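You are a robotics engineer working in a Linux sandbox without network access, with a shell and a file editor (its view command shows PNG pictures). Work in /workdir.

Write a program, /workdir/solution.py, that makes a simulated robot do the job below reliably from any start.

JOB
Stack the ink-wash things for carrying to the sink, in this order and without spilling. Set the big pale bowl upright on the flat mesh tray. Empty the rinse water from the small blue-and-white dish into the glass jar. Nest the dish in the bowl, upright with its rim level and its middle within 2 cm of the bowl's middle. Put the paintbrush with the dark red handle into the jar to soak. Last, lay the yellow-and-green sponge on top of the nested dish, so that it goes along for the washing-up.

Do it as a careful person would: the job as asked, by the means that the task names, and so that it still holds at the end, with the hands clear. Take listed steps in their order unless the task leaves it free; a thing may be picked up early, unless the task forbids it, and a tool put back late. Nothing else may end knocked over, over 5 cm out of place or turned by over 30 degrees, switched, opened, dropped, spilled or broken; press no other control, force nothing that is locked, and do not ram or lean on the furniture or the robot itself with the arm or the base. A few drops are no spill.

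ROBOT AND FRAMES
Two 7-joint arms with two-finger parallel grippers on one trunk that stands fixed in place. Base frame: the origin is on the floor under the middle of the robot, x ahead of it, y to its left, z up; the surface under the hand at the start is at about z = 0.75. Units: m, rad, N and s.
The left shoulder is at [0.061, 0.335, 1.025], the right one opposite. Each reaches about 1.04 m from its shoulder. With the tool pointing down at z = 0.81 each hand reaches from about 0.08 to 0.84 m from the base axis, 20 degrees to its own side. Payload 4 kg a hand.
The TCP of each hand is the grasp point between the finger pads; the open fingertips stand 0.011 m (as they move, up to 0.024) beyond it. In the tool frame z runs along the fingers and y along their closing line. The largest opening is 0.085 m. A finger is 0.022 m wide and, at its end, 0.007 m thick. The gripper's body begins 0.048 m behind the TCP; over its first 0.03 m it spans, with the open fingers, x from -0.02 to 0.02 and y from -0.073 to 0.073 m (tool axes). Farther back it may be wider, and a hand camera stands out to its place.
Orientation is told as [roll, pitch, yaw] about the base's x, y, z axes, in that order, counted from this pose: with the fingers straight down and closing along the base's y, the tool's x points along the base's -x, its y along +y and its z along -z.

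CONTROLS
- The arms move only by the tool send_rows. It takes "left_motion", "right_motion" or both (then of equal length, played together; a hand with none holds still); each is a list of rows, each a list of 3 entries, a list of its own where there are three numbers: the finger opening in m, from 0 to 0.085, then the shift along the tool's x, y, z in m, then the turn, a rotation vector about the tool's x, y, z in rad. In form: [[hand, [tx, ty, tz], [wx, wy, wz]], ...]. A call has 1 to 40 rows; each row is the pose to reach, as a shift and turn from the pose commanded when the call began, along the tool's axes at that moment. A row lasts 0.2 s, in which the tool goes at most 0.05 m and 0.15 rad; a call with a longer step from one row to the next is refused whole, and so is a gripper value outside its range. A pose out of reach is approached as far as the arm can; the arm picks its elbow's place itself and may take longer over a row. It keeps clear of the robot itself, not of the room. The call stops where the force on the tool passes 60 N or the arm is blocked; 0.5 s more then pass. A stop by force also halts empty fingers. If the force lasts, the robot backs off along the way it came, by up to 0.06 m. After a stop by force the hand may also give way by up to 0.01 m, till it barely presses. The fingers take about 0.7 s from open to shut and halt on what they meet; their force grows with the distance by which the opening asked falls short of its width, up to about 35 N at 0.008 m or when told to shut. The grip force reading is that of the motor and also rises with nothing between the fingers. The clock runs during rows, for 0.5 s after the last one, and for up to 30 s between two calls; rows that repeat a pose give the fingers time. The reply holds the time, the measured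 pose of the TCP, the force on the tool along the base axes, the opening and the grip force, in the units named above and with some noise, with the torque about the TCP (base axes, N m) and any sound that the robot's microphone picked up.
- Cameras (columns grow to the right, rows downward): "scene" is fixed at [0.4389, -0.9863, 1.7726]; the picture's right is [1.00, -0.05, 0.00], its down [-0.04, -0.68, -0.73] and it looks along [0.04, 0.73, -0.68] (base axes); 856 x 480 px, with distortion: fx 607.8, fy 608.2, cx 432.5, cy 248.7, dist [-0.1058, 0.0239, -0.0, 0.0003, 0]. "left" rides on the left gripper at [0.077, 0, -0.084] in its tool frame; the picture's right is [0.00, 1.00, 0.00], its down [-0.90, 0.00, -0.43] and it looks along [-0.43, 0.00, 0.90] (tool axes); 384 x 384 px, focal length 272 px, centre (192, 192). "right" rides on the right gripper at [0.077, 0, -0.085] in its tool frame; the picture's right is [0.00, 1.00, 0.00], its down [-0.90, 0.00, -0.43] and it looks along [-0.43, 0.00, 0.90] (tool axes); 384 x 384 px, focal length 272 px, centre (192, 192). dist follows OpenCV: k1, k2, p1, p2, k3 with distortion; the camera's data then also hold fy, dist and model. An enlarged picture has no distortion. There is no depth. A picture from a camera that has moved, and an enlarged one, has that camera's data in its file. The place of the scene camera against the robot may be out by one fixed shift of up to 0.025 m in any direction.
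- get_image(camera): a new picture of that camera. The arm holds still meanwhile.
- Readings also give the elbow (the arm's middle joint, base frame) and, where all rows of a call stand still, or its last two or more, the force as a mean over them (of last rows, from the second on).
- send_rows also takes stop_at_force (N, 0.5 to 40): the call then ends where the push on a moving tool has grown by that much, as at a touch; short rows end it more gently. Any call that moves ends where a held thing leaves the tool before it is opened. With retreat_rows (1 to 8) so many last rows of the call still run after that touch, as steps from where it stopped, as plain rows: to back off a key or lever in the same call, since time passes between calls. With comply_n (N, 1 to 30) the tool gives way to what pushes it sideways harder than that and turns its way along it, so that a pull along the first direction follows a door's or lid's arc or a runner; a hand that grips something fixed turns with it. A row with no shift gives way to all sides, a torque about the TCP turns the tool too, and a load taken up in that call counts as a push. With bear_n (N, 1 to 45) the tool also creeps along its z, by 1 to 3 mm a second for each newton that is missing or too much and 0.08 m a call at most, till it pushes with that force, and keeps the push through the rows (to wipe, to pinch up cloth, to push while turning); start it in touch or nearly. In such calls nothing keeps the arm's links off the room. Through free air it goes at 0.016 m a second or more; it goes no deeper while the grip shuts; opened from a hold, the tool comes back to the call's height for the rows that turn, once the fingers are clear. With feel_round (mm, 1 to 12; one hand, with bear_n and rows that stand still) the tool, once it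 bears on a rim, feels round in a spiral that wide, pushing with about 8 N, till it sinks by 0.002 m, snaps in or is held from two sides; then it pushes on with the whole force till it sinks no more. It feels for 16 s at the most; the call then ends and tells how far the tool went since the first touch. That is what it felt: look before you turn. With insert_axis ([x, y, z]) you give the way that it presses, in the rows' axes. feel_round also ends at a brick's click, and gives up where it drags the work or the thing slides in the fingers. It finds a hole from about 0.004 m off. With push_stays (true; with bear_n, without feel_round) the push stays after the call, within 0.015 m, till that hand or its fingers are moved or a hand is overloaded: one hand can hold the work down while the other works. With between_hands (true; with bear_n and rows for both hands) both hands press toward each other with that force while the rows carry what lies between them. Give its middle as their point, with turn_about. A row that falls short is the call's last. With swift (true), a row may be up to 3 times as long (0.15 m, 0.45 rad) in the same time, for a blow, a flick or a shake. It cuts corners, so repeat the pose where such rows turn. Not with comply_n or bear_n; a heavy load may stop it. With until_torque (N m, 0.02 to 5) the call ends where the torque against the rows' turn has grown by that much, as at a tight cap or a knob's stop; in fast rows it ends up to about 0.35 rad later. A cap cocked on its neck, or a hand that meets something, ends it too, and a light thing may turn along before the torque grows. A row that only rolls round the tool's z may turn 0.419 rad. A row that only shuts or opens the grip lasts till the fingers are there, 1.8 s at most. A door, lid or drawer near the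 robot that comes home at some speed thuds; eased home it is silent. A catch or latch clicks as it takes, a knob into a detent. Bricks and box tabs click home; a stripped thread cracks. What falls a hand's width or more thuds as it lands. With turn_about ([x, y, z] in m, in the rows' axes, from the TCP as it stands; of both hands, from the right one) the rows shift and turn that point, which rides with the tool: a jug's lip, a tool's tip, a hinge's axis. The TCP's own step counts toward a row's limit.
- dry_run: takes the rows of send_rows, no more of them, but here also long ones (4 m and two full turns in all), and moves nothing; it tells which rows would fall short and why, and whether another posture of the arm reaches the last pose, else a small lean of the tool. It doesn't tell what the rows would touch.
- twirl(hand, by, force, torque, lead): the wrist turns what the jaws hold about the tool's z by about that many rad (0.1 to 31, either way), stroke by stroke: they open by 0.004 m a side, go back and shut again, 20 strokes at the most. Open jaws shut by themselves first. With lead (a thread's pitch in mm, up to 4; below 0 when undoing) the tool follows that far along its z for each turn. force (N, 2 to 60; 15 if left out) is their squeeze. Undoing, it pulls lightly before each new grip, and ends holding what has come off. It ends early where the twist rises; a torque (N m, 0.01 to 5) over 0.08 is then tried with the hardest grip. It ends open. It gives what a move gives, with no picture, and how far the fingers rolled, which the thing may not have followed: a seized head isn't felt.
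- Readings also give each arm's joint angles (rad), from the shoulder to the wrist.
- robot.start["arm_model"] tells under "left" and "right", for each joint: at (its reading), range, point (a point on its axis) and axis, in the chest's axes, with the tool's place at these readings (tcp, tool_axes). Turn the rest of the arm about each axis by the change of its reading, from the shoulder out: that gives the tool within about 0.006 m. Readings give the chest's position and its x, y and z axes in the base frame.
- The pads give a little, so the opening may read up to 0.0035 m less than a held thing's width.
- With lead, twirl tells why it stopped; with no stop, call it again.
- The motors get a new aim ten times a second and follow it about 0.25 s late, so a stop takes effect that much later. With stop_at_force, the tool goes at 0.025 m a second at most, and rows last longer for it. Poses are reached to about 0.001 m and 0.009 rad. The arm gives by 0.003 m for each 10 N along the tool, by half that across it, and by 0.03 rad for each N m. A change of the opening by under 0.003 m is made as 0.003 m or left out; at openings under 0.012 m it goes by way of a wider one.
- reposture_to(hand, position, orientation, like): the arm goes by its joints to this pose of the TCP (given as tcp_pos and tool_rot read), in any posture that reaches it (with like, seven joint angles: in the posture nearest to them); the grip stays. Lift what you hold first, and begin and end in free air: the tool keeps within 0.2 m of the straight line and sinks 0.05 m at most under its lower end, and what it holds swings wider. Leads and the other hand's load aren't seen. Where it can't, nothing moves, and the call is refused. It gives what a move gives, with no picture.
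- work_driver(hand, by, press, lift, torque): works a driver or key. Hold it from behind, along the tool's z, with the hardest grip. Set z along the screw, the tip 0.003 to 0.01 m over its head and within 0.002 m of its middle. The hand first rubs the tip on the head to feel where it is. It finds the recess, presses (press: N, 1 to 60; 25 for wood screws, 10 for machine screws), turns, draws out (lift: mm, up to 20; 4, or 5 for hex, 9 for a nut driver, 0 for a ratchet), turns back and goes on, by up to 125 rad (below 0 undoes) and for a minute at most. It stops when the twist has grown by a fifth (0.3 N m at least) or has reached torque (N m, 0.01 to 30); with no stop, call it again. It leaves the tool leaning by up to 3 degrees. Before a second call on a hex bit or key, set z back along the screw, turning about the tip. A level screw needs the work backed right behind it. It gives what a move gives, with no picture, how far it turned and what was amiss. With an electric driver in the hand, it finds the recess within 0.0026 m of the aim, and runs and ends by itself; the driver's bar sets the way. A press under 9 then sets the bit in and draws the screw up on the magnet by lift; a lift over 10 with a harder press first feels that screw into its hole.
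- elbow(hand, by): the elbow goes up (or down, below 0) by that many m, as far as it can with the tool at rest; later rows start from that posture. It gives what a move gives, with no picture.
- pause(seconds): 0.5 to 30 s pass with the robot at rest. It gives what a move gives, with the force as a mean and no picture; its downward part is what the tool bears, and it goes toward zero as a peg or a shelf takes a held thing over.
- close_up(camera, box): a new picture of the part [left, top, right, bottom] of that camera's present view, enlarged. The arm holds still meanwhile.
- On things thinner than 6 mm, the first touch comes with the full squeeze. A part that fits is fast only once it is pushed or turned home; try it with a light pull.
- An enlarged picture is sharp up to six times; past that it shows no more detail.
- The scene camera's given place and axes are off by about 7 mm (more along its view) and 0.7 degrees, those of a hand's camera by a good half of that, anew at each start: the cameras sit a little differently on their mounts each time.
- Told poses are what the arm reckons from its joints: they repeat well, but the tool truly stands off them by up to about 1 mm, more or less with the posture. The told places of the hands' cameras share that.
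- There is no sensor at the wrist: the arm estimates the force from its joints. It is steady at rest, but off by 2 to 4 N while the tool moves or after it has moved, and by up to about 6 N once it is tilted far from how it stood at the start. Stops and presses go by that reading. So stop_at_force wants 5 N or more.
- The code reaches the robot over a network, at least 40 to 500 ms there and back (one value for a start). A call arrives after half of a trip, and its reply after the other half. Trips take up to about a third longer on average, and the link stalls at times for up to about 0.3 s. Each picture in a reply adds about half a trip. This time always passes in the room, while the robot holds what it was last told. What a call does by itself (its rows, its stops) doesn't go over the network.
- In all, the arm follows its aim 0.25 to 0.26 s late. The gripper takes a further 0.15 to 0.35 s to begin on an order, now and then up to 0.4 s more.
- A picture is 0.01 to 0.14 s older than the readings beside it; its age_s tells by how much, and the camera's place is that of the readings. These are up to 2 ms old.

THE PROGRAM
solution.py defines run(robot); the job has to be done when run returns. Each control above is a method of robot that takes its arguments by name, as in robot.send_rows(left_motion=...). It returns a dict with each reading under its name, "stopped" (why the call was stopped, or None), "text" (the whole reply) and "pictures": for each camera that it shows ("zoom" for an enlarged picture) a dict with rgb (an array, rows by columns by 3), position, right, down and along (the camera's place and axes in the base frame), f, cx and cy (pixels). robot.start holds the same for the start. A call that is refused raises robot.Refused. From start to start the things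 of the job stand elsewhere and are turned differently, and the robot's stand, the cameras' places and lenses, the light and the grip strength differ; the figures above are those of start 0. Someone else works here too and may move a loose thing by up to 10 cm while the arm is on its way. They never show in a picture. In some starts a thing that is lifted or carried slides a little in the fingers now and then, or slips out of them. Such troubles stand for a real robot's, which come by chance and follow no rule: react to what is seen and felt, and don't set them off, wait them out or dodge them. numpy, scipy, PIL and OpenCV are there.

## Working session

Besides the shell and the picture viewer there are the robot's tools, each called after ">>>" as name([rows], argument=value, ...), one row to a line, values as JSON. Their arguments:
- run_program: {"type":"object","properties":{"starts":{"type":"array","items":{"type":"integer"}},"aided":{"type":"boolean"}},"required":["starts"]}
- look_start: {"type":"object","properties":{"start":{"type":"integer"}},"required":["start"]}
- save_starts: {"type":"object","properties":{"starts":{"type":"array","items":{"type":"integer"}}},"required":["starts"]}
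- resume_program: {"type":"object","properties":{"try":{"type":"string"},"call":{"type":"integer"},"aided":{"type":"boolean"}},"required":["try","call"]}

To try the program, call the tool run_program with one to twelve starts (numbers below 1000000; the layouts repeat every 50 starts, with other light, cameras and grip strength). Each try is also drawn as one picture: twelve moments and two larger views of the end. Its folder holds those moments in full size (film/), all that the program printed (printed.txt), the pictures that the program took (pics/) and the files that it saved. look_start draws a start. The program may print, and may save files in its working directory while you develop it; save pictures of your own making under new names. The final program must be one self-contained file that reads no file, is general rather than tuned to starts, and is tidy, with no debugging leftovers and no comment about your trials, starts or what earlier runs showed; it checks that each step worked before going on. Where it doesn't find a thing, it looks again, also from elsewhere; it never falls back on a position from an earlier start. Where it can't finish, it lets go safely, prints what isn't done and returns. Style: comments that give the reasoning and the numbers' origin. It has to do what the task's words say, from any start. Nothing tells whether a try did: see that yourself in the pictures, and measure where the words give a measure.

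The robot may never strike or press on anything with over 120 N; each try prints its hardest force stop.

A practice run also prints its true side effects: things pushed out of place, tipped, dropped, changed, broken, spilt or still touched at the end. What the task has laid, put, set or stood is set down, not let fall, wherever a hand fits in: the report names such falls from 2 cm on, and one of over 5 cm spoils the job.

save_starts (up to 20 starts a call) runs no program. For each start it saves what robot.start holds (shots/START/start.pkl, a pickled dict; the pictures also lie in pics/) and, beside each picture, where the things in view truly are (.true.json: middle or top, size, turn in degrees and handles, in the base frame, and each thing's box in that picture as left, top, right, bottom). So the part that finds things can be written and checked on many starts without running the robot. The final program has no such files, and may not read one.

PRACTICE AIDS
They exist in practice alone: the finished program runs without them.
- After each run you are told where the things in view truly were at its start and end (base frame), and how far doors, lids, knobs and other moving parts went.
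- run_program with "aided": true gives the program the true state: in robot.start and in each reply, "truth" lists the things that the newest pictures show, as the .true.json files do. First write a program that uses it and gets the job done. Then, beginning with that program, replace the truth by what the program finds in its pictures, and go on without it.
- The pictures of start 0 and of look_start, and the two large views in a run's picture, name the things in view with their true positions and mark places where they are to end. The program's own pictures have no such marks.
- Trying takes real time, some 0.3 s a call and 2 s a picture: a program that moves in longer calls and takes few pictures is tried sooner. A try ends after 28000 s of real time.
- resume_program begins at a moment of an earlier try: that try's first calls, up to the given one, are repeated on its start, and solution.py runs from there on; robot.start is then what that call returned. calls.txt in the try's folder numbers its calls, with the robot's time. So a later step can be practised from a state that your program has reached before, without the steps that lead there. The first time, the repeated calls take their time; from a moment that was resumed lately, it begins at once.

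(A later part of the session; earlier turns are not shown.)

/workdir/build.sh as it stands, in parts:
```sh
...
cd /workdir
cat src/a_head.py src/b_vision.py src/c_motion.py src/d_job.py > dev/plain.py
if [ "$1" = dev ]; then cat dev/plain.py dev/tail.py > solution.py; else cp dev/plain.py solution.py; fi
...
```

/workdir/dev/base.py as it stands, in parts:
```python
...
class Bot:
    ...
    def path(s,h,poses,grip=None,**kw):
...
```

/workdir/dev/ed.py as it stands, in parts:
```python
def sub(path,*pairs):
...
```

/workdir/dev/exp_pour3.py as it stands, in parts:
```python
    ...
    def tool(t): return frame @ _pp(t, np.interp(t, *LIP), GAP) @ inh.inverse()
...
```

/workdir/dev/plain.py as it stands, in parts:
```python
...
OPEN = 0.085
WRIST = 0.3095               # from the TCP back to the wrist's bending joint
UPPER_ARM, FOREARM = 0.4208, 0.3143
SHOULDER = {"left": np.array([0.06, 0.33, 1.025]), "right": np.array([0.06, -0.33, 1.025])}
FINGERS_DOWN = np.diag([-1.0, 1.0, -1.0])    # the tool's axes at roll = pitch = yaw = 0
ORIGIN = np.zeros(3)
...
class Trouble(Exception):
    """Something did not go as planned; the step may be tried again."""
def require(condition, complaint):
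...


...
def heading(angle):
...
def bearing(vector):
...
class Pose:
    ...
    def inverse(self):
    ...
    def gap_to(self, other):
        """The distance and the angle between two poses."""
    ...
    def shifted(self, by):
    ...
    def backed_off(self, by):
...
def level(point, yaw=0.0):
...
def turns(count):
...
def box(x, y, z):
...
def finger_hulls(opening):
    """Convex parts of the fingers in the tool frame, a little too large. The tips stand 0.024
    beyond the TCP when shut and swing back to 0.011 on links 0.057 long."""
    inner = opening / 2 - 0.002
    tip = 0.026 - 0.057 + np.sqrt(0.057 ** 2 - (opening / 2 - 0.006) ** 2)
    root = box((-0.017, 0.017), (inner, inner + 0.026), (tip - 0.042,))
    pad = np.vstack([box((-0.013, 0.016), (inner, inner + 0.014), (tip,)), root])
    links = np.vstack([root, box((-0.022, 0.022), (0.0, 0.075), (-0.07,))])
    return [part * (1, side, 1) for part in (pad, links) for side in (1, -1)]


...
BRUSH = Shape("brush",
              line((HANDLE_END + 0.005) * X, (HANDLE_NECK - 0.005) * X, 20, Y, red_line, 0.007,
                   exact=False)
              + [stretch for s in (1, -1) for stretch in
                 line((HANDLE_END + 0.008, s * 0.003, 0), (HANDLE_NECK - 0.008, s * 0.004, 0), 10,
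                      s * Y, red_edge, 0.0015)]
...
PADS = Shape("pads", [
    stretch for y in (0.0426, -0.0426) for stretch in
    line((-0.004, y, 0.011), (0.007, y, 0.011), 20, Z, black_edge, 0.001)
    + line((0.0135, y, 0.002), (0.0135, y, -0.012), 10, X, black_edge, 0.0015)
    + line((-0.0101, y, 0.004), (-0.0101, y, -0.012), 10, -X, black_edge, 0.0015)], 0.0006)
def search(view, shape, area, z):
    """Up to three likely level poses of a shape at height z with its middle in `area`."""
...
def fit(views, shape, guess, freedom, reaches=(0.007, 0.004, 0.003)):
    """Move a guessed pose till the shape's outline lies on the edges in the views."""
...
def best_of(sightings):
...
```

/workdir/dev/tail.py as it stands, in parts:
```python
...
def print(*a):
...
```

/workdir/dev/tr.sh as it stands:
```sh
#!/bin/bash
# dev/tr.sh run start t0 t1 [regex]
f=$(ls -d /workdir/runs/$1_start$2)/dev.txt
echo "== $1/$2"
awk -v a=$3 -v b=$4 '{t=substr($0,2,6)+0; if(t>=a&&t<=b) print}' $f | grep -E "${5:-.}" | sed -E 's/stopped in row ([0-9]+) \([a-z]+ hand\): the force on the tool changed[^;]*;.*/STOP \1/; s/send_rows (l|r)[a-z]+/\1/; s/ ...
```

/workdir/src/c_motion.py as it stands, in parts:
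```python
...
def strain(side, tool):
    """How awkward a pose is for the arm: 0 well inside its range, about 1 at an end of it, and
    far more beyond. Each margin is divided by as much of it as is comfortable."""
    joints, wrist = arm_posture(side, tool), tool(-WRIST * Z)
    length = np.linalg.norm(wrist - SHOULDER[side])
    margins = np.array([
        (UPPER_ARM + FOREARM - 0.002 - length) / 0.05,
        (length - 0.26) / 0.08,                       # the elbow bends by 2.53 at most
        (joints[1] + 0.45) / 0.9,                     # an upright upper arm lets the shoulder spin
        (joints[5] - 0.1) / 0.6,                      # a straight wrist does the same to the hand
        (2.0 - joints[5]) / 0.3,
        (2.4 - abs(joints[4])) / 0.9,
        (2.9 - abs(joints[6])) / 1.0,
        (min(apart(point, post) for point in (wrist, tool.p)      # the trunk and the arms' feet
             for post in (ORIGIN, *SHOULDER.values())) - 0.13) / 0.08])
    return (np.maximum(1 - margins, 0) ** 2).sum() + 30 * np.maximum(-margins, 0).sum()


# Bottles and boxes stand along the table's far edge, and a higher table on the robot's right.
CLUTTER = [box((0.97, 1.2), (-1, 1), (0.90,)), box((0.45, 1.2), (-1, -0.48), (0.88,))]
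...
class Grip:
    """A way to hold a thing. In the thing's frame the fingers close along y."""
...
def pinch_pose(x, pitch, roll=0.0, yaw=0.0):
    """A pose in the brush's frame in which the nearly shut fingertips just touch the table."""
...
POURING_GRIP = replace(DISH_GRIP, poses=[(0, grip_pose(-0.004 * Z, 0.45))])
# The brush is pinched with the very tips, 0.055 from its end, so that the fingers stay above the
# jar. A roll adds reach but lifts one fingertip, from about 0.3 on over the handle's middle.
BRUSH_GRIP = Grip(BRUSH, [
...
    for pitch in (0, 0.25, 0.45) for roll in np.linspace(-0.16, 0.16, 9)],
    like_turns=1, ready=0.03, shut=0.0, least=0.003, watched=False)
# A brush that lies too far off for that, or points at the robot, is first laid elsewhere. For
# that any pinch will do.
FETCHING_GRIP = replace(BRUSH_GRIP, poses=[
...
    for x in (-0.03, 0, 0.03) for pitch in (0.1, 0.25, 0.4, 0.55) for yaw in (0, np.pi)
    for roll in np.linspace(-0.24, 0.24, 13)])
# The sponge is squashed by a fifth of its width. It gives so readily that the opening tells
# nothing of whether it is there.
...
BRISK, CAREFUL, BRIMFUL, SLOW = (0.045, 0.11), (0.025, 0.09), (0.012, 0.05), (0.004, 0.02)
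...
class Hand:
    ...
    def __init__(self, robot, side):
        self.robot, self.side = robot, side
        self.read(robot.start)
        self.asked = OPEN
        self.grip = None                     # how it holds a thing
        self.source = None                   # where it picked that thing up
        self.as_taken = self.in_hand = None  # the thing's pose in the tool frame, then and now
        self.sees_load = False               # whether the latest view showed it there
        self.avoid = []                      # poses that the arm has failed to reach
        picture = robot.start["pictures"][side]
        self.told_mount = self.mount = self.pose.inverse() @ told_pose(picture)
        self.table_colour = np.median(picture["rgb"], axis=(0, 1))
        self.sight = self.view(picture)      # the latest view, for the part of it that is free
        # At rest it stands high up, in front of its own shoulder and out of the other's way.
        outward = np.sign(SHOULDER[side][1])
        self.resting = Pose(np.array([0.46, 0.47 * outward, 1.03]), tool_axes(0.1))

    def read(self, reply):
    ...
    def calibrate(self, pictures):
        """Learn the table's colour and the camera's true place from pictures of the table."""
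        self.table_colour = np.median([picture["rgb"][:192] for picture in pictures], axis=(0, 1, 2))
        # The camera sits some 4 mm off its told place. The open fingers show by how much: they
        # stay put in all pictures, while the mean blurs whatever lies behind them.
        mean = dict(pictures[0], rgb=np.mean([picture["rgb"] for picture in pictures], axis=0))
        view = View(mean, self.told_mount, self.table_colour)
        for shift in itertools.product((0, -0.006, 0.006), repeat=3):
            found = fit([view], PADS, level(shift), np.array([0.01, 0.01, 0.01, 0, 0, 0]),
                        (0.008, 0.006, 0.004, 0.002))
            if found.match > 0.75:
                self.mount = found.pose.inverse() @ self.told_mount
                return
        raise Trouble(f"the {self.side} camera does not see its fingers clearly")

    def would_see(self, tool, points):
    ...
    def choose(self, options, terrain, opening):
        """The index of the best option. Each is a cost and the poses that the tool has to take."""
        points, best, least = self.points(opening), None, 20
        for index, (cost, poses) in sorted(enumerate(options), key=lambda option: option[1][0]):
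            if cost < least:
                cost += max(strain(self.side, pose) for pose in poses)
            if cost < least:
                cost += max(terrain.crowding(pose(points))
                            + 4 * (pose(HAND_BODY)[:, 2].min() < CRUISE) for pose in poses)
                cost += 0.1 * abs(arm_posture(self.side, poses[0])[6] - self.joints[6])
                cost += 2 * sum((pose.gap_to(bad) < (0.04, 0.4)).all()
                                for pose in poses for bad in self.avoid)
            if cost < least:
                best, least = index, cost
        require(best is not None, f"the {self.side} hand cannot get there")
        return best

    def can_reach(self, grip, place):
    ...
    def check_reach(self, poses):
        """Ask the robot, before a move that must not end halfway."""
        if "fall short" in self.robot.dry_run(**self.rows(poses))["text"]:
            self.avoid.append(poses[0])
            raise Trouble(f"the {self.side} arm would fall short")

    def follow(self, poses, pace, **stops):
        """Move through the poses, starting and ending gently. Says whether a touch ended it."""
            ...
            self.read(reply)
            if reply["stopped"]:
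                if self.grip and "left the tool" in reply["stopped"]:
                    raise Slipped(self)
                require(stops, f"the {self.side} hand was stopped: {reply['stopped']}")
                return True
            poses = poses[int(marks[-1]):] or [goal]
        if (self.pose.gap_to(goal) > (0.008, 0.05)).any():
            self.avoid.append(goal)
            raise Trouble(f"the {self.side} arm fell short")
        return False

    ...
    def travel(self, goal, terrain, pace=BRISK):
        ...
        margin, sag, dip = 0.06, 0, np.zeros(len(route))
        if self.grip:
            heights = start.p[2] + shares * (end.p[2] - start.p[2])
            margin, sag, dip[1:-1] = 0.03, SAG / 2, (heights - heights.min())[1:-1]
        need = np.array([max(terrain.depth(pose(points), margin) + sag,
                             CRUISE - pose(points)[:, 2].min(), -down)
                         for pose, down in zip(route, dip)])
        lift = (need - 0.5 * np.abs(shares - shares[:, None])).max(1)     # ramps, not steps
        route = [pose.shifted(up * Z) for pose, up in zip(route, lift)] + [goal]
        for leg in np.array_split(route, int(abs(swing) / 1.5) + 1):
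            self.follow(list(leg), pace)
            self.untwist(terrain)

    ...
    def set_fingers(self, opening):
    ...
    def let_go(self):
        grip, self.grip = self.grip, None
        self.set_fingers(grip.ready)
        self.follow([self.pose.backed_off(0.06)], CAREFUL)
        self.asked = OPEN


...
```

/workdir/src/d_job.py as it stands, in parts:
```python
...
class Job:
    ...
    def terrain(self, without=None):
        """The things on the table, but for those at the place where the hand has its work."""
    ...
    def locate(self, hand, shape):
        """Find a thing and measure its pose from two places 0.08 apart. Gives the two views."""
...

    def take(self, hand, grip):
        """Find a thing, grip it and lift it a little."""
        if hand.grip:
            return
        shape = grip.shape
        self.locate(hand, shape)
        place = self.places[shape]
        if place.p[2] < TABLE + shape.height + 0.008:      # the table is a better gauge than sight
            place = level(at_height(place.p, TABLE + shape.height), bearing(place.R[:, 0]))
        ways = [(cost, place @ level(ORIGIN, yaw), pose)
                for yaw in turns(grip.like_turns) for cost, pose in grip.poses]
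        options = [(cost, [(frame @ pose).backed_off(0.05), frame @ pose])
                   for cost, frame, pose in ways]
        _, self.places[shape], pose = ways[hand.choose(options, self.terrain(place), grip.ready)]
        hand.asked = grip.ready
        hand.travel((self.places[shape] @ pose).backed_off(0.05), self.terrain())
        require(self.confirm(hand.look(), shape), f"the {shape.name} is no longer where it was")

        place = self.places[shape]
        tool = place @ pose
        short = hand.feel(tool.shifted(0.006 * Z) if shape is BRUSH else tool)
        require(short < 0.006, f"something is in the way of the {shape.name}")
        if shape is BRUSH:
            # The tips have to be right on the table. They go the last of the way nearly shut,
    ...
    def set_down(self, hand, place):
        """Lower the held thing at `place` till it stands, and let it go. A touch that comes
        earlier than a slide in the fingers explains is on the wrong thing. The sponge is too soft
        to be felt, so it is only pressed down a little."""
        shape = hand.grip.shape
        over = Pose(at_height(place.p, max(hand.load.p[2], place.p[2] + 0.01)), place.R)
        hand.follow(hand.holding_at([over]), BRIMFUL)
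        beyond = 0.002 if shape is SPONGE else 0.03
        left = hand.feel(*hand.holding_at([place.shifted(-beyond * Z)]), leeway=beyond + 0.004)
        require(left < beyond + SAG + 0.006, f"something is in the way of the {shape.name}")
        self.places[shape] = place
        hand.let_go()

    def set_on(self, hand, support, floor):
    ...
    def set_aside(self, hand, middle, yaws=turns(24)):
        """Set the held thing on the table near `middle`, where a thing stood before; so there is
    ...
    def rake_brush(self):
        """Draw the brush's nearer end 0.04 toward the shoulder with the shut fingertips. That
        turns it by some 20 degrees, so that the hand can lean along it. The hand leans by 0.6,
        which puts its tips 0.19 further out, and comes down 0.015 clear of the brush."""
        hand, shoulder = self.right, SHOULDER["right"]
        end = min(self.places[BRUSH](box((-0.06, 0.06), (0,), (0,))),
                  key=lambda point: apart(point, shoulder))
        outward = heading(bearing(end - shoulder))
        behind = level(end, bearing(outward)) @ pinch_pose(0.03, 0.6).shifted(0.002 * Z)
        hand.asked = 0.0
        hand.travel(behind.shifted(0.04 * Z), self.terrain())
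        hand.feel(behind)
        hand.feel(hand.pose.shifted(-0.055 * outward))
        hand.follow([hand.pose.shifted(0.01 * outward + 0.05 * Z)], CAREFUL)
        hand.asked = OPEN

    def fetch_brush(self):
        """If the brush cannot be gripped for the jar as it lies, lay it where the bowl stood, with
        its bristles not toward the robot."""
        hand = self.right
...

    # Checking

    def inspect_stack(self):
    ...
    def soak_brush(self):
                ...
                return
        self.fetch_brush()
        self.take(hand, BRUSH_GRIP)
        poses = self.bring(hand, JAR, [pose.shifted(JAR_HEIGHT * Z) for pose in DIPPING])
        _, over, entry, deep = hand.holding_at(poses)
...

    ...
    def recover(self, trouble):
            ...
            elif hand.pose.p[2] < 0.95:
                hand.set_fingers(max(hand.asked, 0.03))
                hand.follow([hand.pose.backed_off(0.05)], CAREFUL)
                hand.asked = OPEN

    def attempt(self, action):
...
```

```bash
cd /workdir; W=200 dev/tr.sh 026 52 270 335 | grep -v "best"; W=200 dev/tr.sh 026 54 255 320 "send_rows.*op 0.0[0-3]|PRINT|confirm|fit brush|chose.* of 27"; W=200 dev/tr.sh 026 58 262 315 "send_rows.*op 0.0[0-3]|PRINT|confirm|fit brush"; W=200 dev/tr.sh 026 59 0 40 "pads|PRINT"
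```

```text
== 026/52
[273.1 c107] r 15 [0.555 -0.372 0.92] J [0.25 0.47 0.61 1.81 -0.62 0.81 1.09] op 0.0848 F [-0.7, -0.5, 0.8]
[274.5 c108] elbow right 0 [0.555 -0.373 0.92] J [0.15 0.45 0.47 1.81 -0.54 0.77 1.01] op 0.0848 F [0.7, 0.1, 0.1] right hand out of reach, approached as far as the arm can: row 1
[278.3 c109] r 15 [0.747 -0.298 0.873] J [0.46 0.98 0.79 1.1 -0.58 1.03 -0.3] op 0.0848 F [-1.9, -0.8, 0.2]
[280.7 c110] elbow right 0 [0.747 -0.298 0.873] J [0.19 0.89 0.15 1.08 0.05 0.95 -0.65] op 0.0848 F [0.1, -0.3, -0.3] right hand out of reach, approached as far as the arm can: row 1
[283.5 c112] r 5 [0.706 -0.367 0.874] J [0.08 0.78 0.14 1.3 0.05 0.82 -0.55] op 0.0848 F [-0.2, 1.2, -0.8]
[283.5 c113] #36 fit brush m0.99 s0.97 [0.774 -0.357 0.756] tilt 0.4 err [1.5 -1.8 2.] tt 0
[283.5 c113] chose 3 of 27 cost 0.22 strain [1.03 0.877] crowd [0.7, 0.7] J [-0.09 1.37 0. 0.28 -0.02 1.46 2.17]
[289.1 c114] r 21 [0.749 -0.38 0.908] J [-0.22 0.99 -0.31 0.75 0.17 1.31 0.8] op 0.0304 F [-1.6, -0.2, 0.8]
[292.9 c115] r 23 [0.78 -0.39 0.89] J [-0.1 1.32 -0.36 0.04 0.32 1.76 1.87] op 0.0304 F [1.4, 0.5, -1.0] right hand out of reach, approached as far as the arm can: row 14 (row 14: joint 4 at its end (
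[292.9 c115] PRINT Trouble: the right arm fell short
[292.9 c115] > recover 
[294.2 c116] r 3 [0.78 -0.39 0.89] J [-0.1 1.32 -0.36 0.04 0.32 1.76 1.87] op 0.0304 F [1.3, 0.5, -0.9]
[295.5 c117] r 5 [0.778 -0.39 0.906] J [-0.1 1.31 -0.36 0.02 0.32 1.78 1.88] op 0.0304 F [1.2, 0.4, -1.3] right hand out of reach, approached as far as the arm can: row 2 (row 2: joint 4 at its end (1
[295.5 c117] PRINT Trouble: the right arm fell short
[295.5 c117] > recover 
[296.8 c118] r 3 [0.778 -0.39 0.906] J [-0.1 1.31 -0.36 0.02 0.32 1.78 1.88] op 0.0304 F [1.1, 0.3, -1.0]
[298.2 c119] r 6 [0.775 -0.391 0.923] J [-0.1 1.28 -0.35 0.02 0.32 1.8 1.88] op 0.0304 F [0.6, 0.1, -2.1] right hand out of reach, approached as far as the arm can: row 3 (row 3: joint 4 at its end (1
[298.2 c119] PRINT Trouble: the right arm fell short
[298.2 c119] > soak_brush
[298.2 c119] > inspect_jar
[298.2 c119] > locate right jar
[298.2 c119] chose 30 of 144 cost 0.00 strain [0.279 0.103] crowd [0.0, 0.0] J [-0.61 0.2 0. 1.96 -0.3 1.1 2.07]
[303.0 c120] r 19 [0.289 -0.425 0.965] J [-1.11 0.05 -0.41 2.14 -0.26 1.08 2.15] op 0.0304 F [1.4, -1.0, 0.9]
[305.3 c122] r 5 [0.366 -0.446 0.965] J [-0.98 0.24 -0.44 1.94 -0.2 1.07 1.96] op 0.0304 F [-1.4, 0.9, -0.4]
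[305.3 c123] #38 fit jar m0.93 s1.00 [0.338 -0.382 0.845] tilt 0.4 err [0.4 0.4 1.9] tt 0
[305.3 c123] > take right brush
[305.3 c123] > locate right brush
[305.3 c123] chose 138 of 144 cost 0.00 strain [0. 0.] crowd [0.0, 0.0] J [-0.06 0.78 0. 1.31 0.08 0.79 -0.25]
[309.8 c124] r 13 [0.549 -0.377 0.919] J [-0.4 0.45 -0.26 1.79 -0.11 0.71 0.78] op 0.0304 F [-1.6, 0.4, 0.4]
[313.2 c125] r 13 [0.731 -0.307 0.875] J [0.16 0.82 0.18 1.22 -0.07 0.85 -0.28] op 0.0304 F [-1.0, -0.2, 0.4]
[315.9 c127] r 5 [0.71 -0.386 0.875] J [0.02 0.77 0.15 1.32 -0.08 0.78 -0.14] op 0.0304 F [0.4, 1.4, -0.8]
[315.9 c128] #40 fit brush m0.99 s0.98 [0.775 -0.356 0.756] tilt 0.2 err [1.8 -1.4 1.9] tt 0
[315.9 c128] chose 3 of 27 cost 0.22 strain [1.039 0.885] crowd [0.7, 0.7] J [-0.09 1.37 0. 0.28 -0.02 1.46 2.17]
[321.4 c129] r 20 [0.751 -0.39 0.88] J [-0.2 1.02 -0.2 0.75 0.07 1.28 0.99] op 0.0304 F [-0.6, -0.1, 1.0]
[326.1 c130] r 20 [0.784 -0.392 0.88] J [-0.1 1.34 -0.17 0.03 0.13 1.74 2.04] op 0.0304 F [-1.2, -0.2, 1.6] right hand out of reach, approached as far as the arm can: row 14 (row 14: joint 4 at its en
[326.1 c130] PRINT Trouble: the right arm fell short
[326.1 c130] > recover 
[327.5 c131] r 3 [0.784 -0.392 0.88] J [-0.1 1.34 -0.17 0.02 0.13 1.75 2.04] op 0.0304 F [-0.8, -0.2, 0.6]
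[329.4 c132] r 6 [0.781 -0.392 0.904] J [-0.1 1.3 -0.06 0.04 0.03 1.76 2.04] op 0.0304 F [-0.1, -0.5, -0.3] right hand out of reach, approached as far as the arm can: row 3 (row 3: joint 4 at its end 
[329.4 c132] PRINT Trouble: the right arm fell short
[329.4 c132] > recover 
[330.8 c133] r 3 [0.781 -0.392 0.904] J [-0.1 1.3 -0.06 0.04 0.03 1.76 2.04] op 0.0304 F [-0.1, -0.5, -0.3]
[332.3 c134] r 5 [0.778 -0.392 0.92] J [-0.1 1.27 -0.04 0.04 0.01 1.78 2.04] op 0.0304 F [0.7, -0.8, 0.6] right hand out of reach, approached as far as the arm can: row 2 (row 2: joint 4 at its end (1
[332.3 c134] PRINT Trouble: the right arm fell short
[332.3 c134] > soak_brush
[332.3 c134] > inspect_jar
[332.3 c134] > locate right jar
[332.3 c134] chose 30 of 144 cost 0.00 strain [0.279 0.104] crowd [0.0, 0.0] J [-0.61 0.2 0. 1.95 -0.3 1.1 2.07]
== 026/54
[255.2 c110] r 16 [0.503 -0.298 0.875] J [0.19 0.4 0.24 2.05 -0.42 0.48 0.66] op 0.0303 F [-0.3, 0.0, -1.1]
[259.4 c111] r 18 [0.497 -0.254 0.875] J [0.96 0.58 0.92 1.96 -0.4 0.67 -0.72] op 0.0303 F [-1.1, 0.9, -0.5]
[265.4 c113] r 17 [0.49 -0.219 0.825] J [0.8 0.73 0.63 1.75 -0.22 0.86 -1.91] op 0.0303 F [0.3, -0.2, -0.4]
[267.0 c115] #37 confirm brush m0.96 s0.90 [0.483 -0.276 0.754] tilt 0.0 err [-0.6 2.5 0.] tt 0
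[270.4 c116] r 19 [0.491 -0.228 0.797] J [0.58 0.72 0.3 1.77 0.05 0.77 -2.16] op 0.0303 F [0.0, -1.6, 0.3] STOP 13
[271.7 c117] r 8 [0.491 -0.228 0.796] J [0.59 0.73 0.3 1.77 0.05 0.77 -2.16] op 0.0303 F [-0.2, -1.6, 0.8] STOP 3
[271.7 c117] PRINT Trouble: something is in the way of the brush
[272.9 c118] r 3 [0.491 -0.228 0.796] J [0.59 0.73 0.3 1.77 0.05 0.77 -2.16] op 0.0303 F [-0.3, -1.5, 0.6]
[274.7 c119] r 6 [0.491 -0.215 0.844] J [0.62 0.65 0.31 1.71 0.06 0.91 -2.16] op 0.0303 F [0.1, -1.6, -2.0]
[284.6 c127] #41 fit brush m0.98 s0.95 [0.483 -0.276 0.753] tilt 0.8 err [-1. 3.1 -0.8] tt 0
[284.6 c127] chose 14 of 27 cost 0.03 strain [0.236 0.273] crowd [2.2, 2.2] J [0.39 0.75 0. 1.78 0.34 0.75 -2.42]
[288.4 c128] r 14 [0.491 -0.219 0.825] J [0.61 0.68 0.31 1.74 0.05 0.85 -2.16] op 0.03 F [-0.3, -1.5, -0.2]
[288.4 c129] #42 confirm brush m0.95 s0.90 [0.483 -0.276 0.754] tilt 0.0 err [-0.7 2.9 0.] tt 0
[292.0 c130] r 19 [0.491 -0.229 0.795] J [0.59 0.73 0.31 1.77 0.04 0.76 -2.15] op 0.03 F [0.3, -2.0, 0.1] STOP 14
[293.4 c131] r 7 [0.491 -0.229 0.793] J [0.59 0.73 0.31 1.77 0.04 0.76 -2.15] op 0.03 F [0.1, -1.1, 0.8] STOP 4
[293.4 c131] PRINT Trouble: something is in the way of the brush
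[294.6 c132] r 3 [0.491 -0.228 0.793] J [0.59 0.73 0.31 1.77 0.04 0.76 -2.15] op 0.03 F [0.1, -0.8, 0.8]
[296.2 c133] r 5 [0.491 -0.217 0.842] J [0.62 0.65 0.33 1.72 0.05 0.9 -2.15] op 0.03 F [1.0, -0.5, -0.2]
[306.1 c141] #46 fit brush m0.98 s0.95 [0.483 -0.276 0.752] tilt 0.8 err [-0.8 2.8 -1.7] tt 0
[306.1 c141] chose 15 of 27 cost 0.13 strain [0.298 0.348] crowd [2.2, 2.2] J [0.4 0.74 0. 1.81 0.39 0.71 -2.49]
[309.9 c142] r 14 [0.488 -0.22 0.824] J [0.65 0.66 0.34 1.78 0.06 0.79 -2.19] op 0.0297 F [0.2, 1.7, -0.4]
[309.9 c143] #47 confirm brush m0.97 s0.90 [0.484 -0.276 0.754] tilt 0.0 err [-0.4 2.9 0.] tt 0
[314.5 c144] r 19 [0.49 -0.231 0.783] J [0.62 0.74 0.34 1.82 0.05 0.68 -2.18] op 0.0297 F [-0.4, 0.4, -0.5]
[316.1 c145] r 3 [0.491 -0.232 0.784] J [0.62 0.74 0.34 1.82 0.05 0.68 -2.18] op 0.0135 F [-0.5, 0.1, -0.7]
[317.9 c146] r 6 [0.49 -0.23 0.777] J [0.62 0.75 0.34 1.83 0.04 0.66 -2.18] op 0.0141 F [-2.8, -0.4, 8.4]
[319.6 c147] r 3 [0.488 -0.23 0.777] J [0.62 0.75 0.33 1.83 0.04 0.66 -2.17] op 0.0081 F [-5.3, 0.8, 9.0]
== 026/58
[263.7 c107] r 21 [0.602 -0.019 0.842] J [1.04 0.97 0.86 1.29 -0.56 1. -0.67] op 0.0304 F [0.2, -1.4, 3.8]
[270.3 c109] r 17 [0.584 0.006 0.824] J [0.79 1.07 0.34 0.86 -0.09 1.37 -2.11] op 0.0304 F [1.3, -0.9, 3.1]
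[270.3 c110] #37 confirm brush m0.96 s0.90 [0.587 -0.052 0.754] tilt 0.0 err [-0.1 0.5 0.] tt 0
[275.0 c111] r 19 [0.585 -0.006 0.782] J [0.78 1.1 0.34 0.94 -0.09 1.26 -2.1] op 0.0304 F [0.5, -0.5, 3.8]
[276.7 c112] r 3 [0.585 -0.006 0.782] J [0.78 1.1 0.34 0.94 -0.1 1.26 -2.1] op 0.0143 F [1.2, -0.7, 3.6]
[278.5 c113] r 6 [0.586 -0.006 0.776] J [0.78 1.11 0.34 0.94 -0.09 1.25 -2.1] op 0.0149 F [-0.1, 0.2, 7.4]
[280.2 c114] PRINT Trouble: the fingers missed the brush
[282.3 c115] r 3 [0.585 -0.006 0.775] J [0.78 1.11 0.34 0.94 -0.09 1.25 -2.1] op 0.0301 F [0.4, -0.5, 2.9]
[284.1 c116] r 6 [0.585 0.005 0.822] J [0.79 1.07 0.34 0.87 -0.09 1.36 -2.1] op 0.0301 F [1.0, -2.5, 1.7]
[299.4 c126] #42 fit brush m0.94 s1.00 [0.536 -0.082 0.754] tilt 2.5 err [1. 0.4 -0.3] tt 10
[303.6 c127] r 15 [0.544 -0.024 0.826] J [0.81 0.99 0.37 1.06 -0.13 1.32 -2.18] op 0.0295 F [0.7, -1.3, 1.1]
[303.6 c128] #43 confirm brush m0.99 s0.91 [0.535 -0.082 0.754] tilt 0.0 err [0.3 0.1 0.] tt 10
[308.3 c129] r 19 [0.54 -0.036 0.782] J [0.8 1.02 0.36 1.14 -0.14 1.21 -2.17] op 0.0295 F [0.4, -0.4, 2.6]
[310.0 c130] r 3 [0.54 -0.036 0.783] J [0.8 1.02 0.36 1.14 -0.14 1.21 -2.17] op 0.0136 F [0.5, -0.4, 2.6]
[311.8 c131] r 6 [0.54 -0.036 0.776] J [0.8 1.02 0.36 1.16 -0.15 1.18 -2.15] op 0.0136 F [0.0, -1.6, 7.2]
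[313.7 c132] r 3 [0.541 -0.037 0.776] J [0.8 1.02 0.36 1.16 -0.15 1.18 -2.16] op 0.0081 F [2.0, -1.8, 5.3]
== 026/59
[18.6 c 6] #3 fit pads m0.71 s1.00 [-0.001 0.001 -0.007] tilt 0.0 
[18.6 c 6] #3 fit pads m0.71 s1.00 [-0.001 0.001 -0.007] tilt 0.0 
[18.6 c 6] #3 fit pads m0.10 s1.00 [-0.001 0.001 0.012] tilt 0.0 
[18.6 c 6] #3 fit pads m0.24 s1.00 [-0.002 -0.004 0.003] tilt 0.0 
[18.6 c 6] #3 fit pads m0.24 s1.00 [0.001 -0.002 -0.] tilt 0.0 
[18.6 c 6] #3 fit pads m0.22 s1.00 [-0.003 -0.005 0.005] tilt 0.0 
[18.6 c 6] #3 fit pads m0.18 s1.00 [0.01 0.008 0.005] tilt 0.0 
[18.6 c 6] #3 fit pads m0.16 s1.00 [0.003 0.004 -0.] tilt 0.0 
[18.6 c 6] #3 fit pads m0.19 s1.00 [0.009 0.008 0.006] tilt 0.0 
[18.6 c 6] #3 fit pads m0.71 s1.00 [-0.001 0.001 -0.007] tilt 0.0 
[18.6 c 6] #3 fit pads m0.71 s1.00 [-0.001 0.001 -0.007] tilt 0.0 
[18.6 c 6] #3 fit pads m0.09 s1.00 [-0.001 0.001 0.013] tilt 0.0 
[18.6 c 6] #3 fit pads m0.35 s1.00 [-0.008 -0.003 0.001] tilt 0.0 
[18.6 c 6] #3 fit pads m0.43 s1.00 [-0.004 -0.001 -0.004] tilt 0.0 
[18.6 c 6] #3 fit pads m0.35 s1.00 [-0.009 -0.004 0.003] tilt 0.0 
[18.6 c 6] #3 fit pads m0.71 s1.00 [-0.001 0.001 -0.007] tilt 0.0 
[18.6 c 6] #3 fit pads m0.71 s1.00 [-0.001 0.001 -0.007] tilt 0.0 
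[18.6 c 6] #3 fit pads m0.74 s1.00 [-0.001 0.001 -0.007] tilt 0.0 
[18.6 c 6] #3 fit pads m0.71 s1.00 [-0.001 0.001 -0.007] tilt 0.0 
[18.6 c 6] #3 fit pads m0.71 s1.00 [-0.001 0.001 -0.007] tilt 0.0 
[18.6 c 6] #3 fit pads m0.18 s1.00 [-0.001 0.001 0.009] tilt 0.0 
[18.6 c 6] #3 fit pads m0.39 s1.00 [0.002 -0.001 -0.003] tilt 0.0 
[18.6 c 6] #3 fit pads m0.58 s1.00 [0.003 -0.001 -0.01] tilt 0.0 
[18.6 c 6] #3 fit pads m0.24 s1.00 [0.01 -0.007 0.007] tilt 0.0 
[18.6 c 6] #3 fit pads m0.25 s1.00 [0.008 0.009 -0.004] tilt 0.0 
[18.6 c 6] #3 fit pads m0.25 s1.00 [0.009 0.009 -0.005] tilt 0.0 
[18.6 c 6] #3 fit pads m0.20 s1.00 [-0. 0.006 0.004] tilt 0.0 
[18.6 c 6] PRINT Trouble: the left camera does not see its fingers clearly
[37.7 c 12] #5 fit pads m0.82 s1.00 [-0.001 0.001 -0.007] tilt 0.0 
```

```bash
cd /workdir; for s in "53 195 240" "55 180 222" "62 160 205"; do set -- $s; W=170 dev/tr.sh 026 $1 $2 $3 "PRINT|confirm|fit dish"; done; W=170 dev/tr.sh 025 4 175 220 "PRINT|confirm|fit dish"; grep -h "chose" runs/026_start*/dev.txt | awk '{ for(i=1;i<=NF;i++) if($i=="strain"){print; break} }' | python -c "
import sys,re
for l in sys.stdin:
    st=[float(x) for x in re.search(r'strain \[([^\]]*)\]',l).group(1).split()]
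    cr=[float(x) for x in re.search(r'crowd \[([^\]]*)\]',l).group(1).split(',')]
    if max(st)>0.7 or max(cr)>1: print(re.sub(r' +',' ',l.strip())[:60], round(max(st),2), max(cr), l[l.rindex('J'):].strip())
"
```

```text
== 026/53
[215.5 c 81] #27 fit dish m0.99 s1.00 [0.401 0.019 0.779] tilt 0.4 err [0.3 -0.8 2.5] tt 0
[218.8 c 83] #28 confirm dish m0.02 s1.00 [0.399 0.017 0.777] tilt 0.0 err [-56. 70.5 0.5] tt 0
[218.8 c 83] PRINT Trouble: the dish is no longer where it was
[229.6 c 91] #31 fit dish m0.95 s1.00 [0.455 -0.055 0.779] tilt 0.2 err [0. -0.7 2.1] tt 0
[235.2 c 94] #32 confirm dish m1.00 s1.00 [0.455 -0.055 0.777] tilt 0.0 err [-0.5 -1.1 0.5] tt 0
== 026/55
[198.7 c 84] #27 fit dish m0.99 s1.00 [0.387 0.038 0.779] tilt 0.1 err [0.1 0.3 2.5] tt 0
[200.7 c 86] #28 confirm dish m0.10 s1.00 [0.384 0.036 0.777] tilt 0.0 err [-55.4 5.9 0.5] tt 0
[200.7 c 86] PRINT Trouble: the dish is no longer where it was
[209.8 c 94] #31 fit dish m0.98 s1.00 [0.439 0.029 0.779] tilt 0.6 err [-0.3 -0.6 2.8] tt 0
[212.6 c 96] #32 confirm dish m0.99 s1.00 [0.438 0.029 0.777] tilt 0.0 err [-0.5 -1. 0.5] tt 0
== 026/62
[181.9 c 79] #27 fit dish m0.99 s1.00 [0.332 0.074 0.779] tilt 0.8 err [-0.1 -0.8 2.2] tt 0
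[183.8 c 81] #28 confirm dish m0.14 s1.00 [0.342 0.075 0.777] tilt 0.0 err [9. 51.9 0.5] tt 0
[183.8 c 81] PRINT Trouble: the dish is no longer where it was
[192.2 c 89] #31 fit dish m0.99 s1.00 [0.333 0.022 0.779] tilt 0.7 err [0.5 -0.7 2.1] tt 0
[194.1 c 91] #32 confirm dish m0.99 s1.00 [0.333 0.022 0.777] tilt 0.0 err [-0.2 -0.6 0.5] tt 0
== 025/4
[196.9 c 81] #27 fit dish m1.00 s1.00 [0.354 0.031 0.779] tilt 0.5 err [0.1 0.4 2.] tt 0
[198.9 c 83] #28 confirm dish m0.10 s1.00 [0.348 0.033 0.777] tilt 0.0 err [68.1 -21.8 0.5] tt 0
[198.9 c 83] PRINT Trouble: the dish is no longer where it was
[208.9 c 92] #31 fit dish m1.00 s1.00 [0.28 0.055 0.778] tilt 0.3 err [-0.3 0.1 2.] tt 0
[210.9 c 94] #32 confirm dish m1.00 s1.00 [0.279 0.055 0.777] tilt 0.0 err [-0.9 -0.3 0.5] tt 0
[ 129.7 c 50] chose 10 of 24 cost 0.00 strain [0.614 0.774]  0.77 0.0 J [ 0.34  0.68  0.    2.16 -0.55  0.68  2.78]
[ 226.5 c 88] chose 16 of 24 cost 0.00 strain [0.745 1.248]  1.25 0.0 J [-0.46  0.49  0.    2.36 -0.29  0.51  2.82]
[ 283.5 c113] chose 3 of 27 cost 0.22 strain [1.03 0.877] cr 1.03 0.7 J [-0.09  1.37  0.    0.28 -0.02  1.46  2.17]
[ 315.9 c128] chose 3 of 27 cost 0.22 strain [1.039 0.885] c 1.04 0.7 J [-0.09  1.37  0.    0.28 -0.02  1.46  2.17]
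[ 350.1 c143] chose 3 of 27 cost 0.22 strain [1.032 0.879] c 1.03 0.7 J [-0.09  1.37  0.    0.28 -0.02  1.46  2.17]
[ 390.1 c161] chose 3 of 27 cost 0.22 strain [1.047 0.893] c 1.05 0.7 J [-0.09  1.37  0.    0.27 -0.02  1.46  2.17]
[ 423.0 c176] chose 3 of 27 cost 0.22 strain [1.032 0.879] c 1.03 0.7 J [-0.09  1.37  0.    0.28 -0.02  1.46  2.17]
[ 120.3 c 50] chose 8 of 24 cost 0.00 strain [0.854 1.403] c 1.4 0.0 J [-0.41  0.66  0.    2.25 -0.44  0.65  2.91]
[ 208.2 c 87] chose 15 of 24 cost 0.00 strain [0.491 0.908]  0.91 0.0 J [-0.02  0.5   0.    2.33 -0.34  0.52  2.7 ]
[ 251.0 c109] chose 14 of 27 cost 0.03 strain [0.235 0.272]  0.27 2.2 J [ 0.39  0.75  0.    1.78  0.34  0.75 -2.42]
[ 284.6 c127] chose 14 of 27 cost 0.03 strain [0.236 0.273]  0.27 2.2 J [ 0.39  0.75  0.    1.78  0.34  0.75 -2.42]
[ 306.1 c141] chose 15 of 27 cost 0.13 strain [0.298 0.348]  0.35 2.2 J [ 0.4   0.74  0.    1.81  0.39  0.71 -2.49]
[ 221.1 c100] chose 17 of 24 cost 0.00 strain [0.444 0.748]  0.75 0.0 J [-0.53  0.52  0.    2.29 -0.35  0.54  2.68]
[ 298.3 c122] chose 6 of 27 cost 0.32 strain [0.935 0.926] c 0.94 0.0 J [0.01 0.95 0.   1.26 0.1  0.96 2.86]
[ 128.9 c 51] chose 19 of 24 cost 0.00 strain [0.56 0.742] c 0.74 0.0 J [ 0.89  0.68  0.    2.18  0.62  0.66 -2.76]
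[ 220.2 c 89] chose 16 of 24 cost 0.00 strain [0.514 0.926]  0.93 0.0 J [-0.3   0.51  0.    2.33 -0.34  0.52  2.72]
[ 270.1 c114] chose 2 of 27 cost 0.32 strain [0.901 0.891] c 0.9 0.0 J [ 0.    0.92  0.    1.32 -0.1   0.92 -2.84]
```

```bash
cd /workdir; cat > dev/p5c.py <<'EOF'
from ed import sub
sub('a_head.py',
'''UPPER_ARM, FOREARM = 0.4208, 0.3143
''', '''UPPER_ARM, FOREARM = 0.4208, 0.3143
REACH = UPPER_ARM + FOREARM - 0.006          # to the wrist, with the elbow still bent by 0.26
''',
'''    root = box((-0.017, 0.017), (inner, inner + 0.026), (tip - 0.042,))
    pad = np.vstack([box((-0.013, 0.016), (inner, inner + 0.014), (tip,)), root])
    links = np.vstack([root, box((-0.022, 0.022), (0.0, 0.075), (-0.07,))])
    return [part * (1, side, 1) for part in (pad, links) for side in (1, -1)]
''', '''    sections = [box((-0.013, 0.016), (inner, inner + 0.014), (tip,)),
                box((-0.017, 0.017), (inner, inner + 0.026), (tip - 0.042,)),
                box((-0.022, 0.022), (0.0, 0.075), (-0.07,))]
    return [np.vstack(np.linspace(a, b, 5)) * (1, side, 1)
            for a, b in itertools.pairwise(sections) for side in (1, -1)]
''')
sub('c_motion.py',
'(UPPER_ARM + FOREARM - 0.002 - length) / 0.05,', '(REACH - length) / 0.05,',
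'''# Bottles and boxes stand''', '''def within_reach(side, tool):
    """The pose, drawn in toward the shoulder if the arm is too short for it."""
    span = tool(-WRIST * Z) - SHOULDER[side]
    return tool.shifted(min(REACH - np.linalg.norm(span), 0) * heading(bearing(span)))


# Bottles and boxes stand''',
'''# The brush is pinched with the very tips, 0.055 from its end, so that the fingers stay above the
# jar. A roll adds reach but lifts one fingertip, from about 0.3 on over the handle's middle.
BRUSH_GRIP = Grip(BRUSH, [
    (3 * (pitch - 0.25) ** 2 + 20 * roll ** 2, pinch_pose(-0.04, pitch, roll))
    for pitch in (0, 0.25, 0.45) for roll in np.linspace(-0.16, 0.16, 9)],
''', '''# The brush is pinched with the very tips, near its end so that the fingers stay above the jar.
# A roll adds reach or room but lifts one fingertip, from about 0.3 on over the handle's middle.
ROLLS = np.linspace(-0.24, 0.24, 13)
BRUSH_GRIP = Grip(BRUSH, [
    (3 * (pitch - 0.25) ** 2 + 20 * roll ** 2 + 10 * abs(x + 0.04), pinch_pose(x, pitch, roll))
    for x in (-0.04, -0.055, -0.07) for pitch in (0, 0.25, 0.45) for roll in ROLLS],
''',
'''# A brush that lies too far off for that, or points at the robot, is first laid elsewhere. For
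# that any pinch will do.
FETCHING_GRIP = replace(BRUSH_GRIP, poses=[
    (pitch ** 2 + 20 * roll ** 2 + 10 * abs(x), pinch_pose(x, pitch, roll, yaw))
    for x in (-0.03, 0, 0.03) for pitch in (0.1, 0.25, 0.4, 0.55) for yaw in (0, np.pi)
    for roll in np.linspace(-0.24, 0.24, 13)])
''', '''# A brush that lies awkwardly is first laid elsewhere. For that any pinch will do.
FETCHING_GRIP = replace(BRUSH_GRIP, poses=[
    (1.5 + pitch ** 2 + 20 * roll ** 2 + 10 * abs(x), pinch_pose(x, pitch, roll, yaw))
    for x in (-0.06, -0.03, 0, 0.03) for pitch in (0.1, 0.25, 0.4, 0.55) for roll in ROLLS
    for yaw in (0, np.pi)])
''',
'''        self.avoid = []                      # poses that the arm has failed to reach
''', '''        self.aim = self.pose                 # the first pose of the option chosen last
        self.avoid = []                      # those of the options that were out of reach
''',
'''        for shift in itertools.product((0, -0.006, 0.006), repeat=3):
            found = fit([view], PADS, level(shift), np.array([0.01, 0.01, 0.01, 0, 0, 0]),
                        (0.008, 0.006, 0.004, 0.002))
            if found.match > 0.75:
                self.mount = found.pose.inverse() @ self.told_mount
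                return
        raise Trouble(f"the {self.side} camera does not see its fingers clearly")
''', '''        found = best_of(fit([view], PADS, level(shift), np.array([0.01, 0.01, 0.01, 0, 0, 0]),
                            (0.008, 0.006, 0.004, 0.002))
                        for shift in itertools.product((0, -0.006, 0.006), repeat=3))
        require(found.match > 0.6, f"the {self.side} camera does not see its fingers clearly")
        self.mount = found.pose.inverse() @ self.told_mount
''',
'''                cost += 2 * sum((pose.gap_to(bad) < (0.04, 0.4)).all()
                                for pose in poses for bad in self.avoid)
''', '''                cost += 2 * sum((poses[0].gap_to(bad) < (0.04, 0.4)).all() for bad in self.avoid)
''',
'''        require(best is not None, f"the {self.side} hand cannot get there")
''', '''        require(best is not None, f"the {self.side} hand cannot get there")
        self.aim = options[best][1][0]
''',
'''            self.avoid.append(poses[0])
''', '''            self.avoid.append(self.aim)
''',
'''            self.avoid.append(goal)
''', '''            self.avoid.append(self.aim)
''',
'''        route = [pose.shifted(up * Z) for pose, up in zip(route, lift)] + [goal]
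        for leg in np.array_split(route, ''', '''        route = [within_reach(self.side, pose.shifted(up * Z)) for pose, up in zip(route, lift)]
        for leg in np.array_split(route + [goal], ''',
'''        grip, self.grip = self.grip, None
        self.set_fingers(grip.ready)
        self.follow([self.pose.backed_off(0.06)], CAREFUL)
''', '''        """Open the fingers and draw them back."""
        opening, self.grip = self.grip.ready if self.grip else max(self.asked, 0.03), None
        self.set_fingers(opening)
        self.follow([within_reach(self.side, self.pose.backed_off(0.06))], CAREFUL)
''')
s=open('/workdir/src/d_job.py').read()
a=s.index('    def fetch_brush(self):'); b=s.index('    # Checking')
open('/workdir/src/d_job.py','w').write(s[:a]+s[b:])
sub('d_job.py',
'''    def take(self, hand, grip):
        """Find a thing, grip it and lift it a little."""
        if hand.grip:
            return
        shape = grip.shape
        self.locate(hand, shape)
''', '''    def take(self, hand, *grips):
        """Find a thing, grip it in the handiest of the given ways and lift it a little."""
        if hand.grip:
            return
        shape, ready = grips[0].shape, grips[0].ready
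        self.locate(hand, shape)
        if shape is BRUSH and not hand.can_reach(FETCHING_GRIP, self.places[BRUSH]):
            self.rake_brush()
''',
'''        ways = [(cost, place @ level(ORIGIN, yaw), pose)
                for yaw in turns(grip.like_turns) for cost, pose in grip.poses]
        options = [(cost, [(frame @ pose).backed_off(0.05), frame @ pose])
                   for cost, frame, pose in ways]
        _, self.places[shape], pose = ways[hand.choose(options, self.terrain(place), grip.ready)]
        hand.asked = grip.ready
''', '''        ways = [(cost, grip, place @ level(ORIGIN, yaw), pose) for grip in grips
                for yaw in turns(grip.like_turns) for cost, pose in grip.poses]
        options = [(cost, [(frame @ pose).backed_off(0.05), frame @ pose])
                   for cost, _, frame, pose in ways]
        _, grip, self.places[shape], pose = ways[hand.choose(options, self.terrain(place), ready)]
        hand.asked = ready
''',
'''        hand.follow([hand.pose.shifted(0.01 * outward + 0.05 * Z)], CAREFUL)
        hand.asked = OPEN
''', '''        hand.follow([hand.pose.shifted(0.01 * outward + 0.05 * Z)], CAREFUL)
        hand.asked = OPEN
        self.locate(hand, BRUSH)
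''',
'''        self.fetch_brush()
        self.take(hand, BRUSH_GRIP)
''', '''        self.take(hand, BRUSH_GRIP, FETCHING_GRIP)
        if hand.grip is FETCHING_GRIP:
            # The last joint doesn't go all the way round: the bristles must not face the robot.
            outward = bearing(self.relay - SHOULDER["right"])
            self.set_aside(hand, self.relay, outward + np.linspace(-1.8, 1.8, 13))
            self.take(hand, BRUSH_GRIP)
''',
'''                hand.set_fingers(max(hand.asked, 0.03))
                hand.follow([hand.pose.backed_off(0.05)], CAREFUL)
                hand.asked = OPEN
''', '''                hand.let_go()
''')
EOF
cd dev && python p5c.py && cd .. && ./build.sh dev && python - <<'EOF'
import sys; sys.path.insert(0,'/workdir/dev')
import importlib.util, numpy as np, time
sp=importlib.util.spec_from_file_location('plain','/workdir/dev/plain.py'); m=importlib.util.module_from_spec(sp); sys.modules['plain']=m; sp.loader.exec_module(m)
print([h.shape for h in m.finger_hulls(0.03)])
EOF
```

```text
1473 solution.py
[(20, 3), (20, 3), (20, 3), (20, 3)]
```

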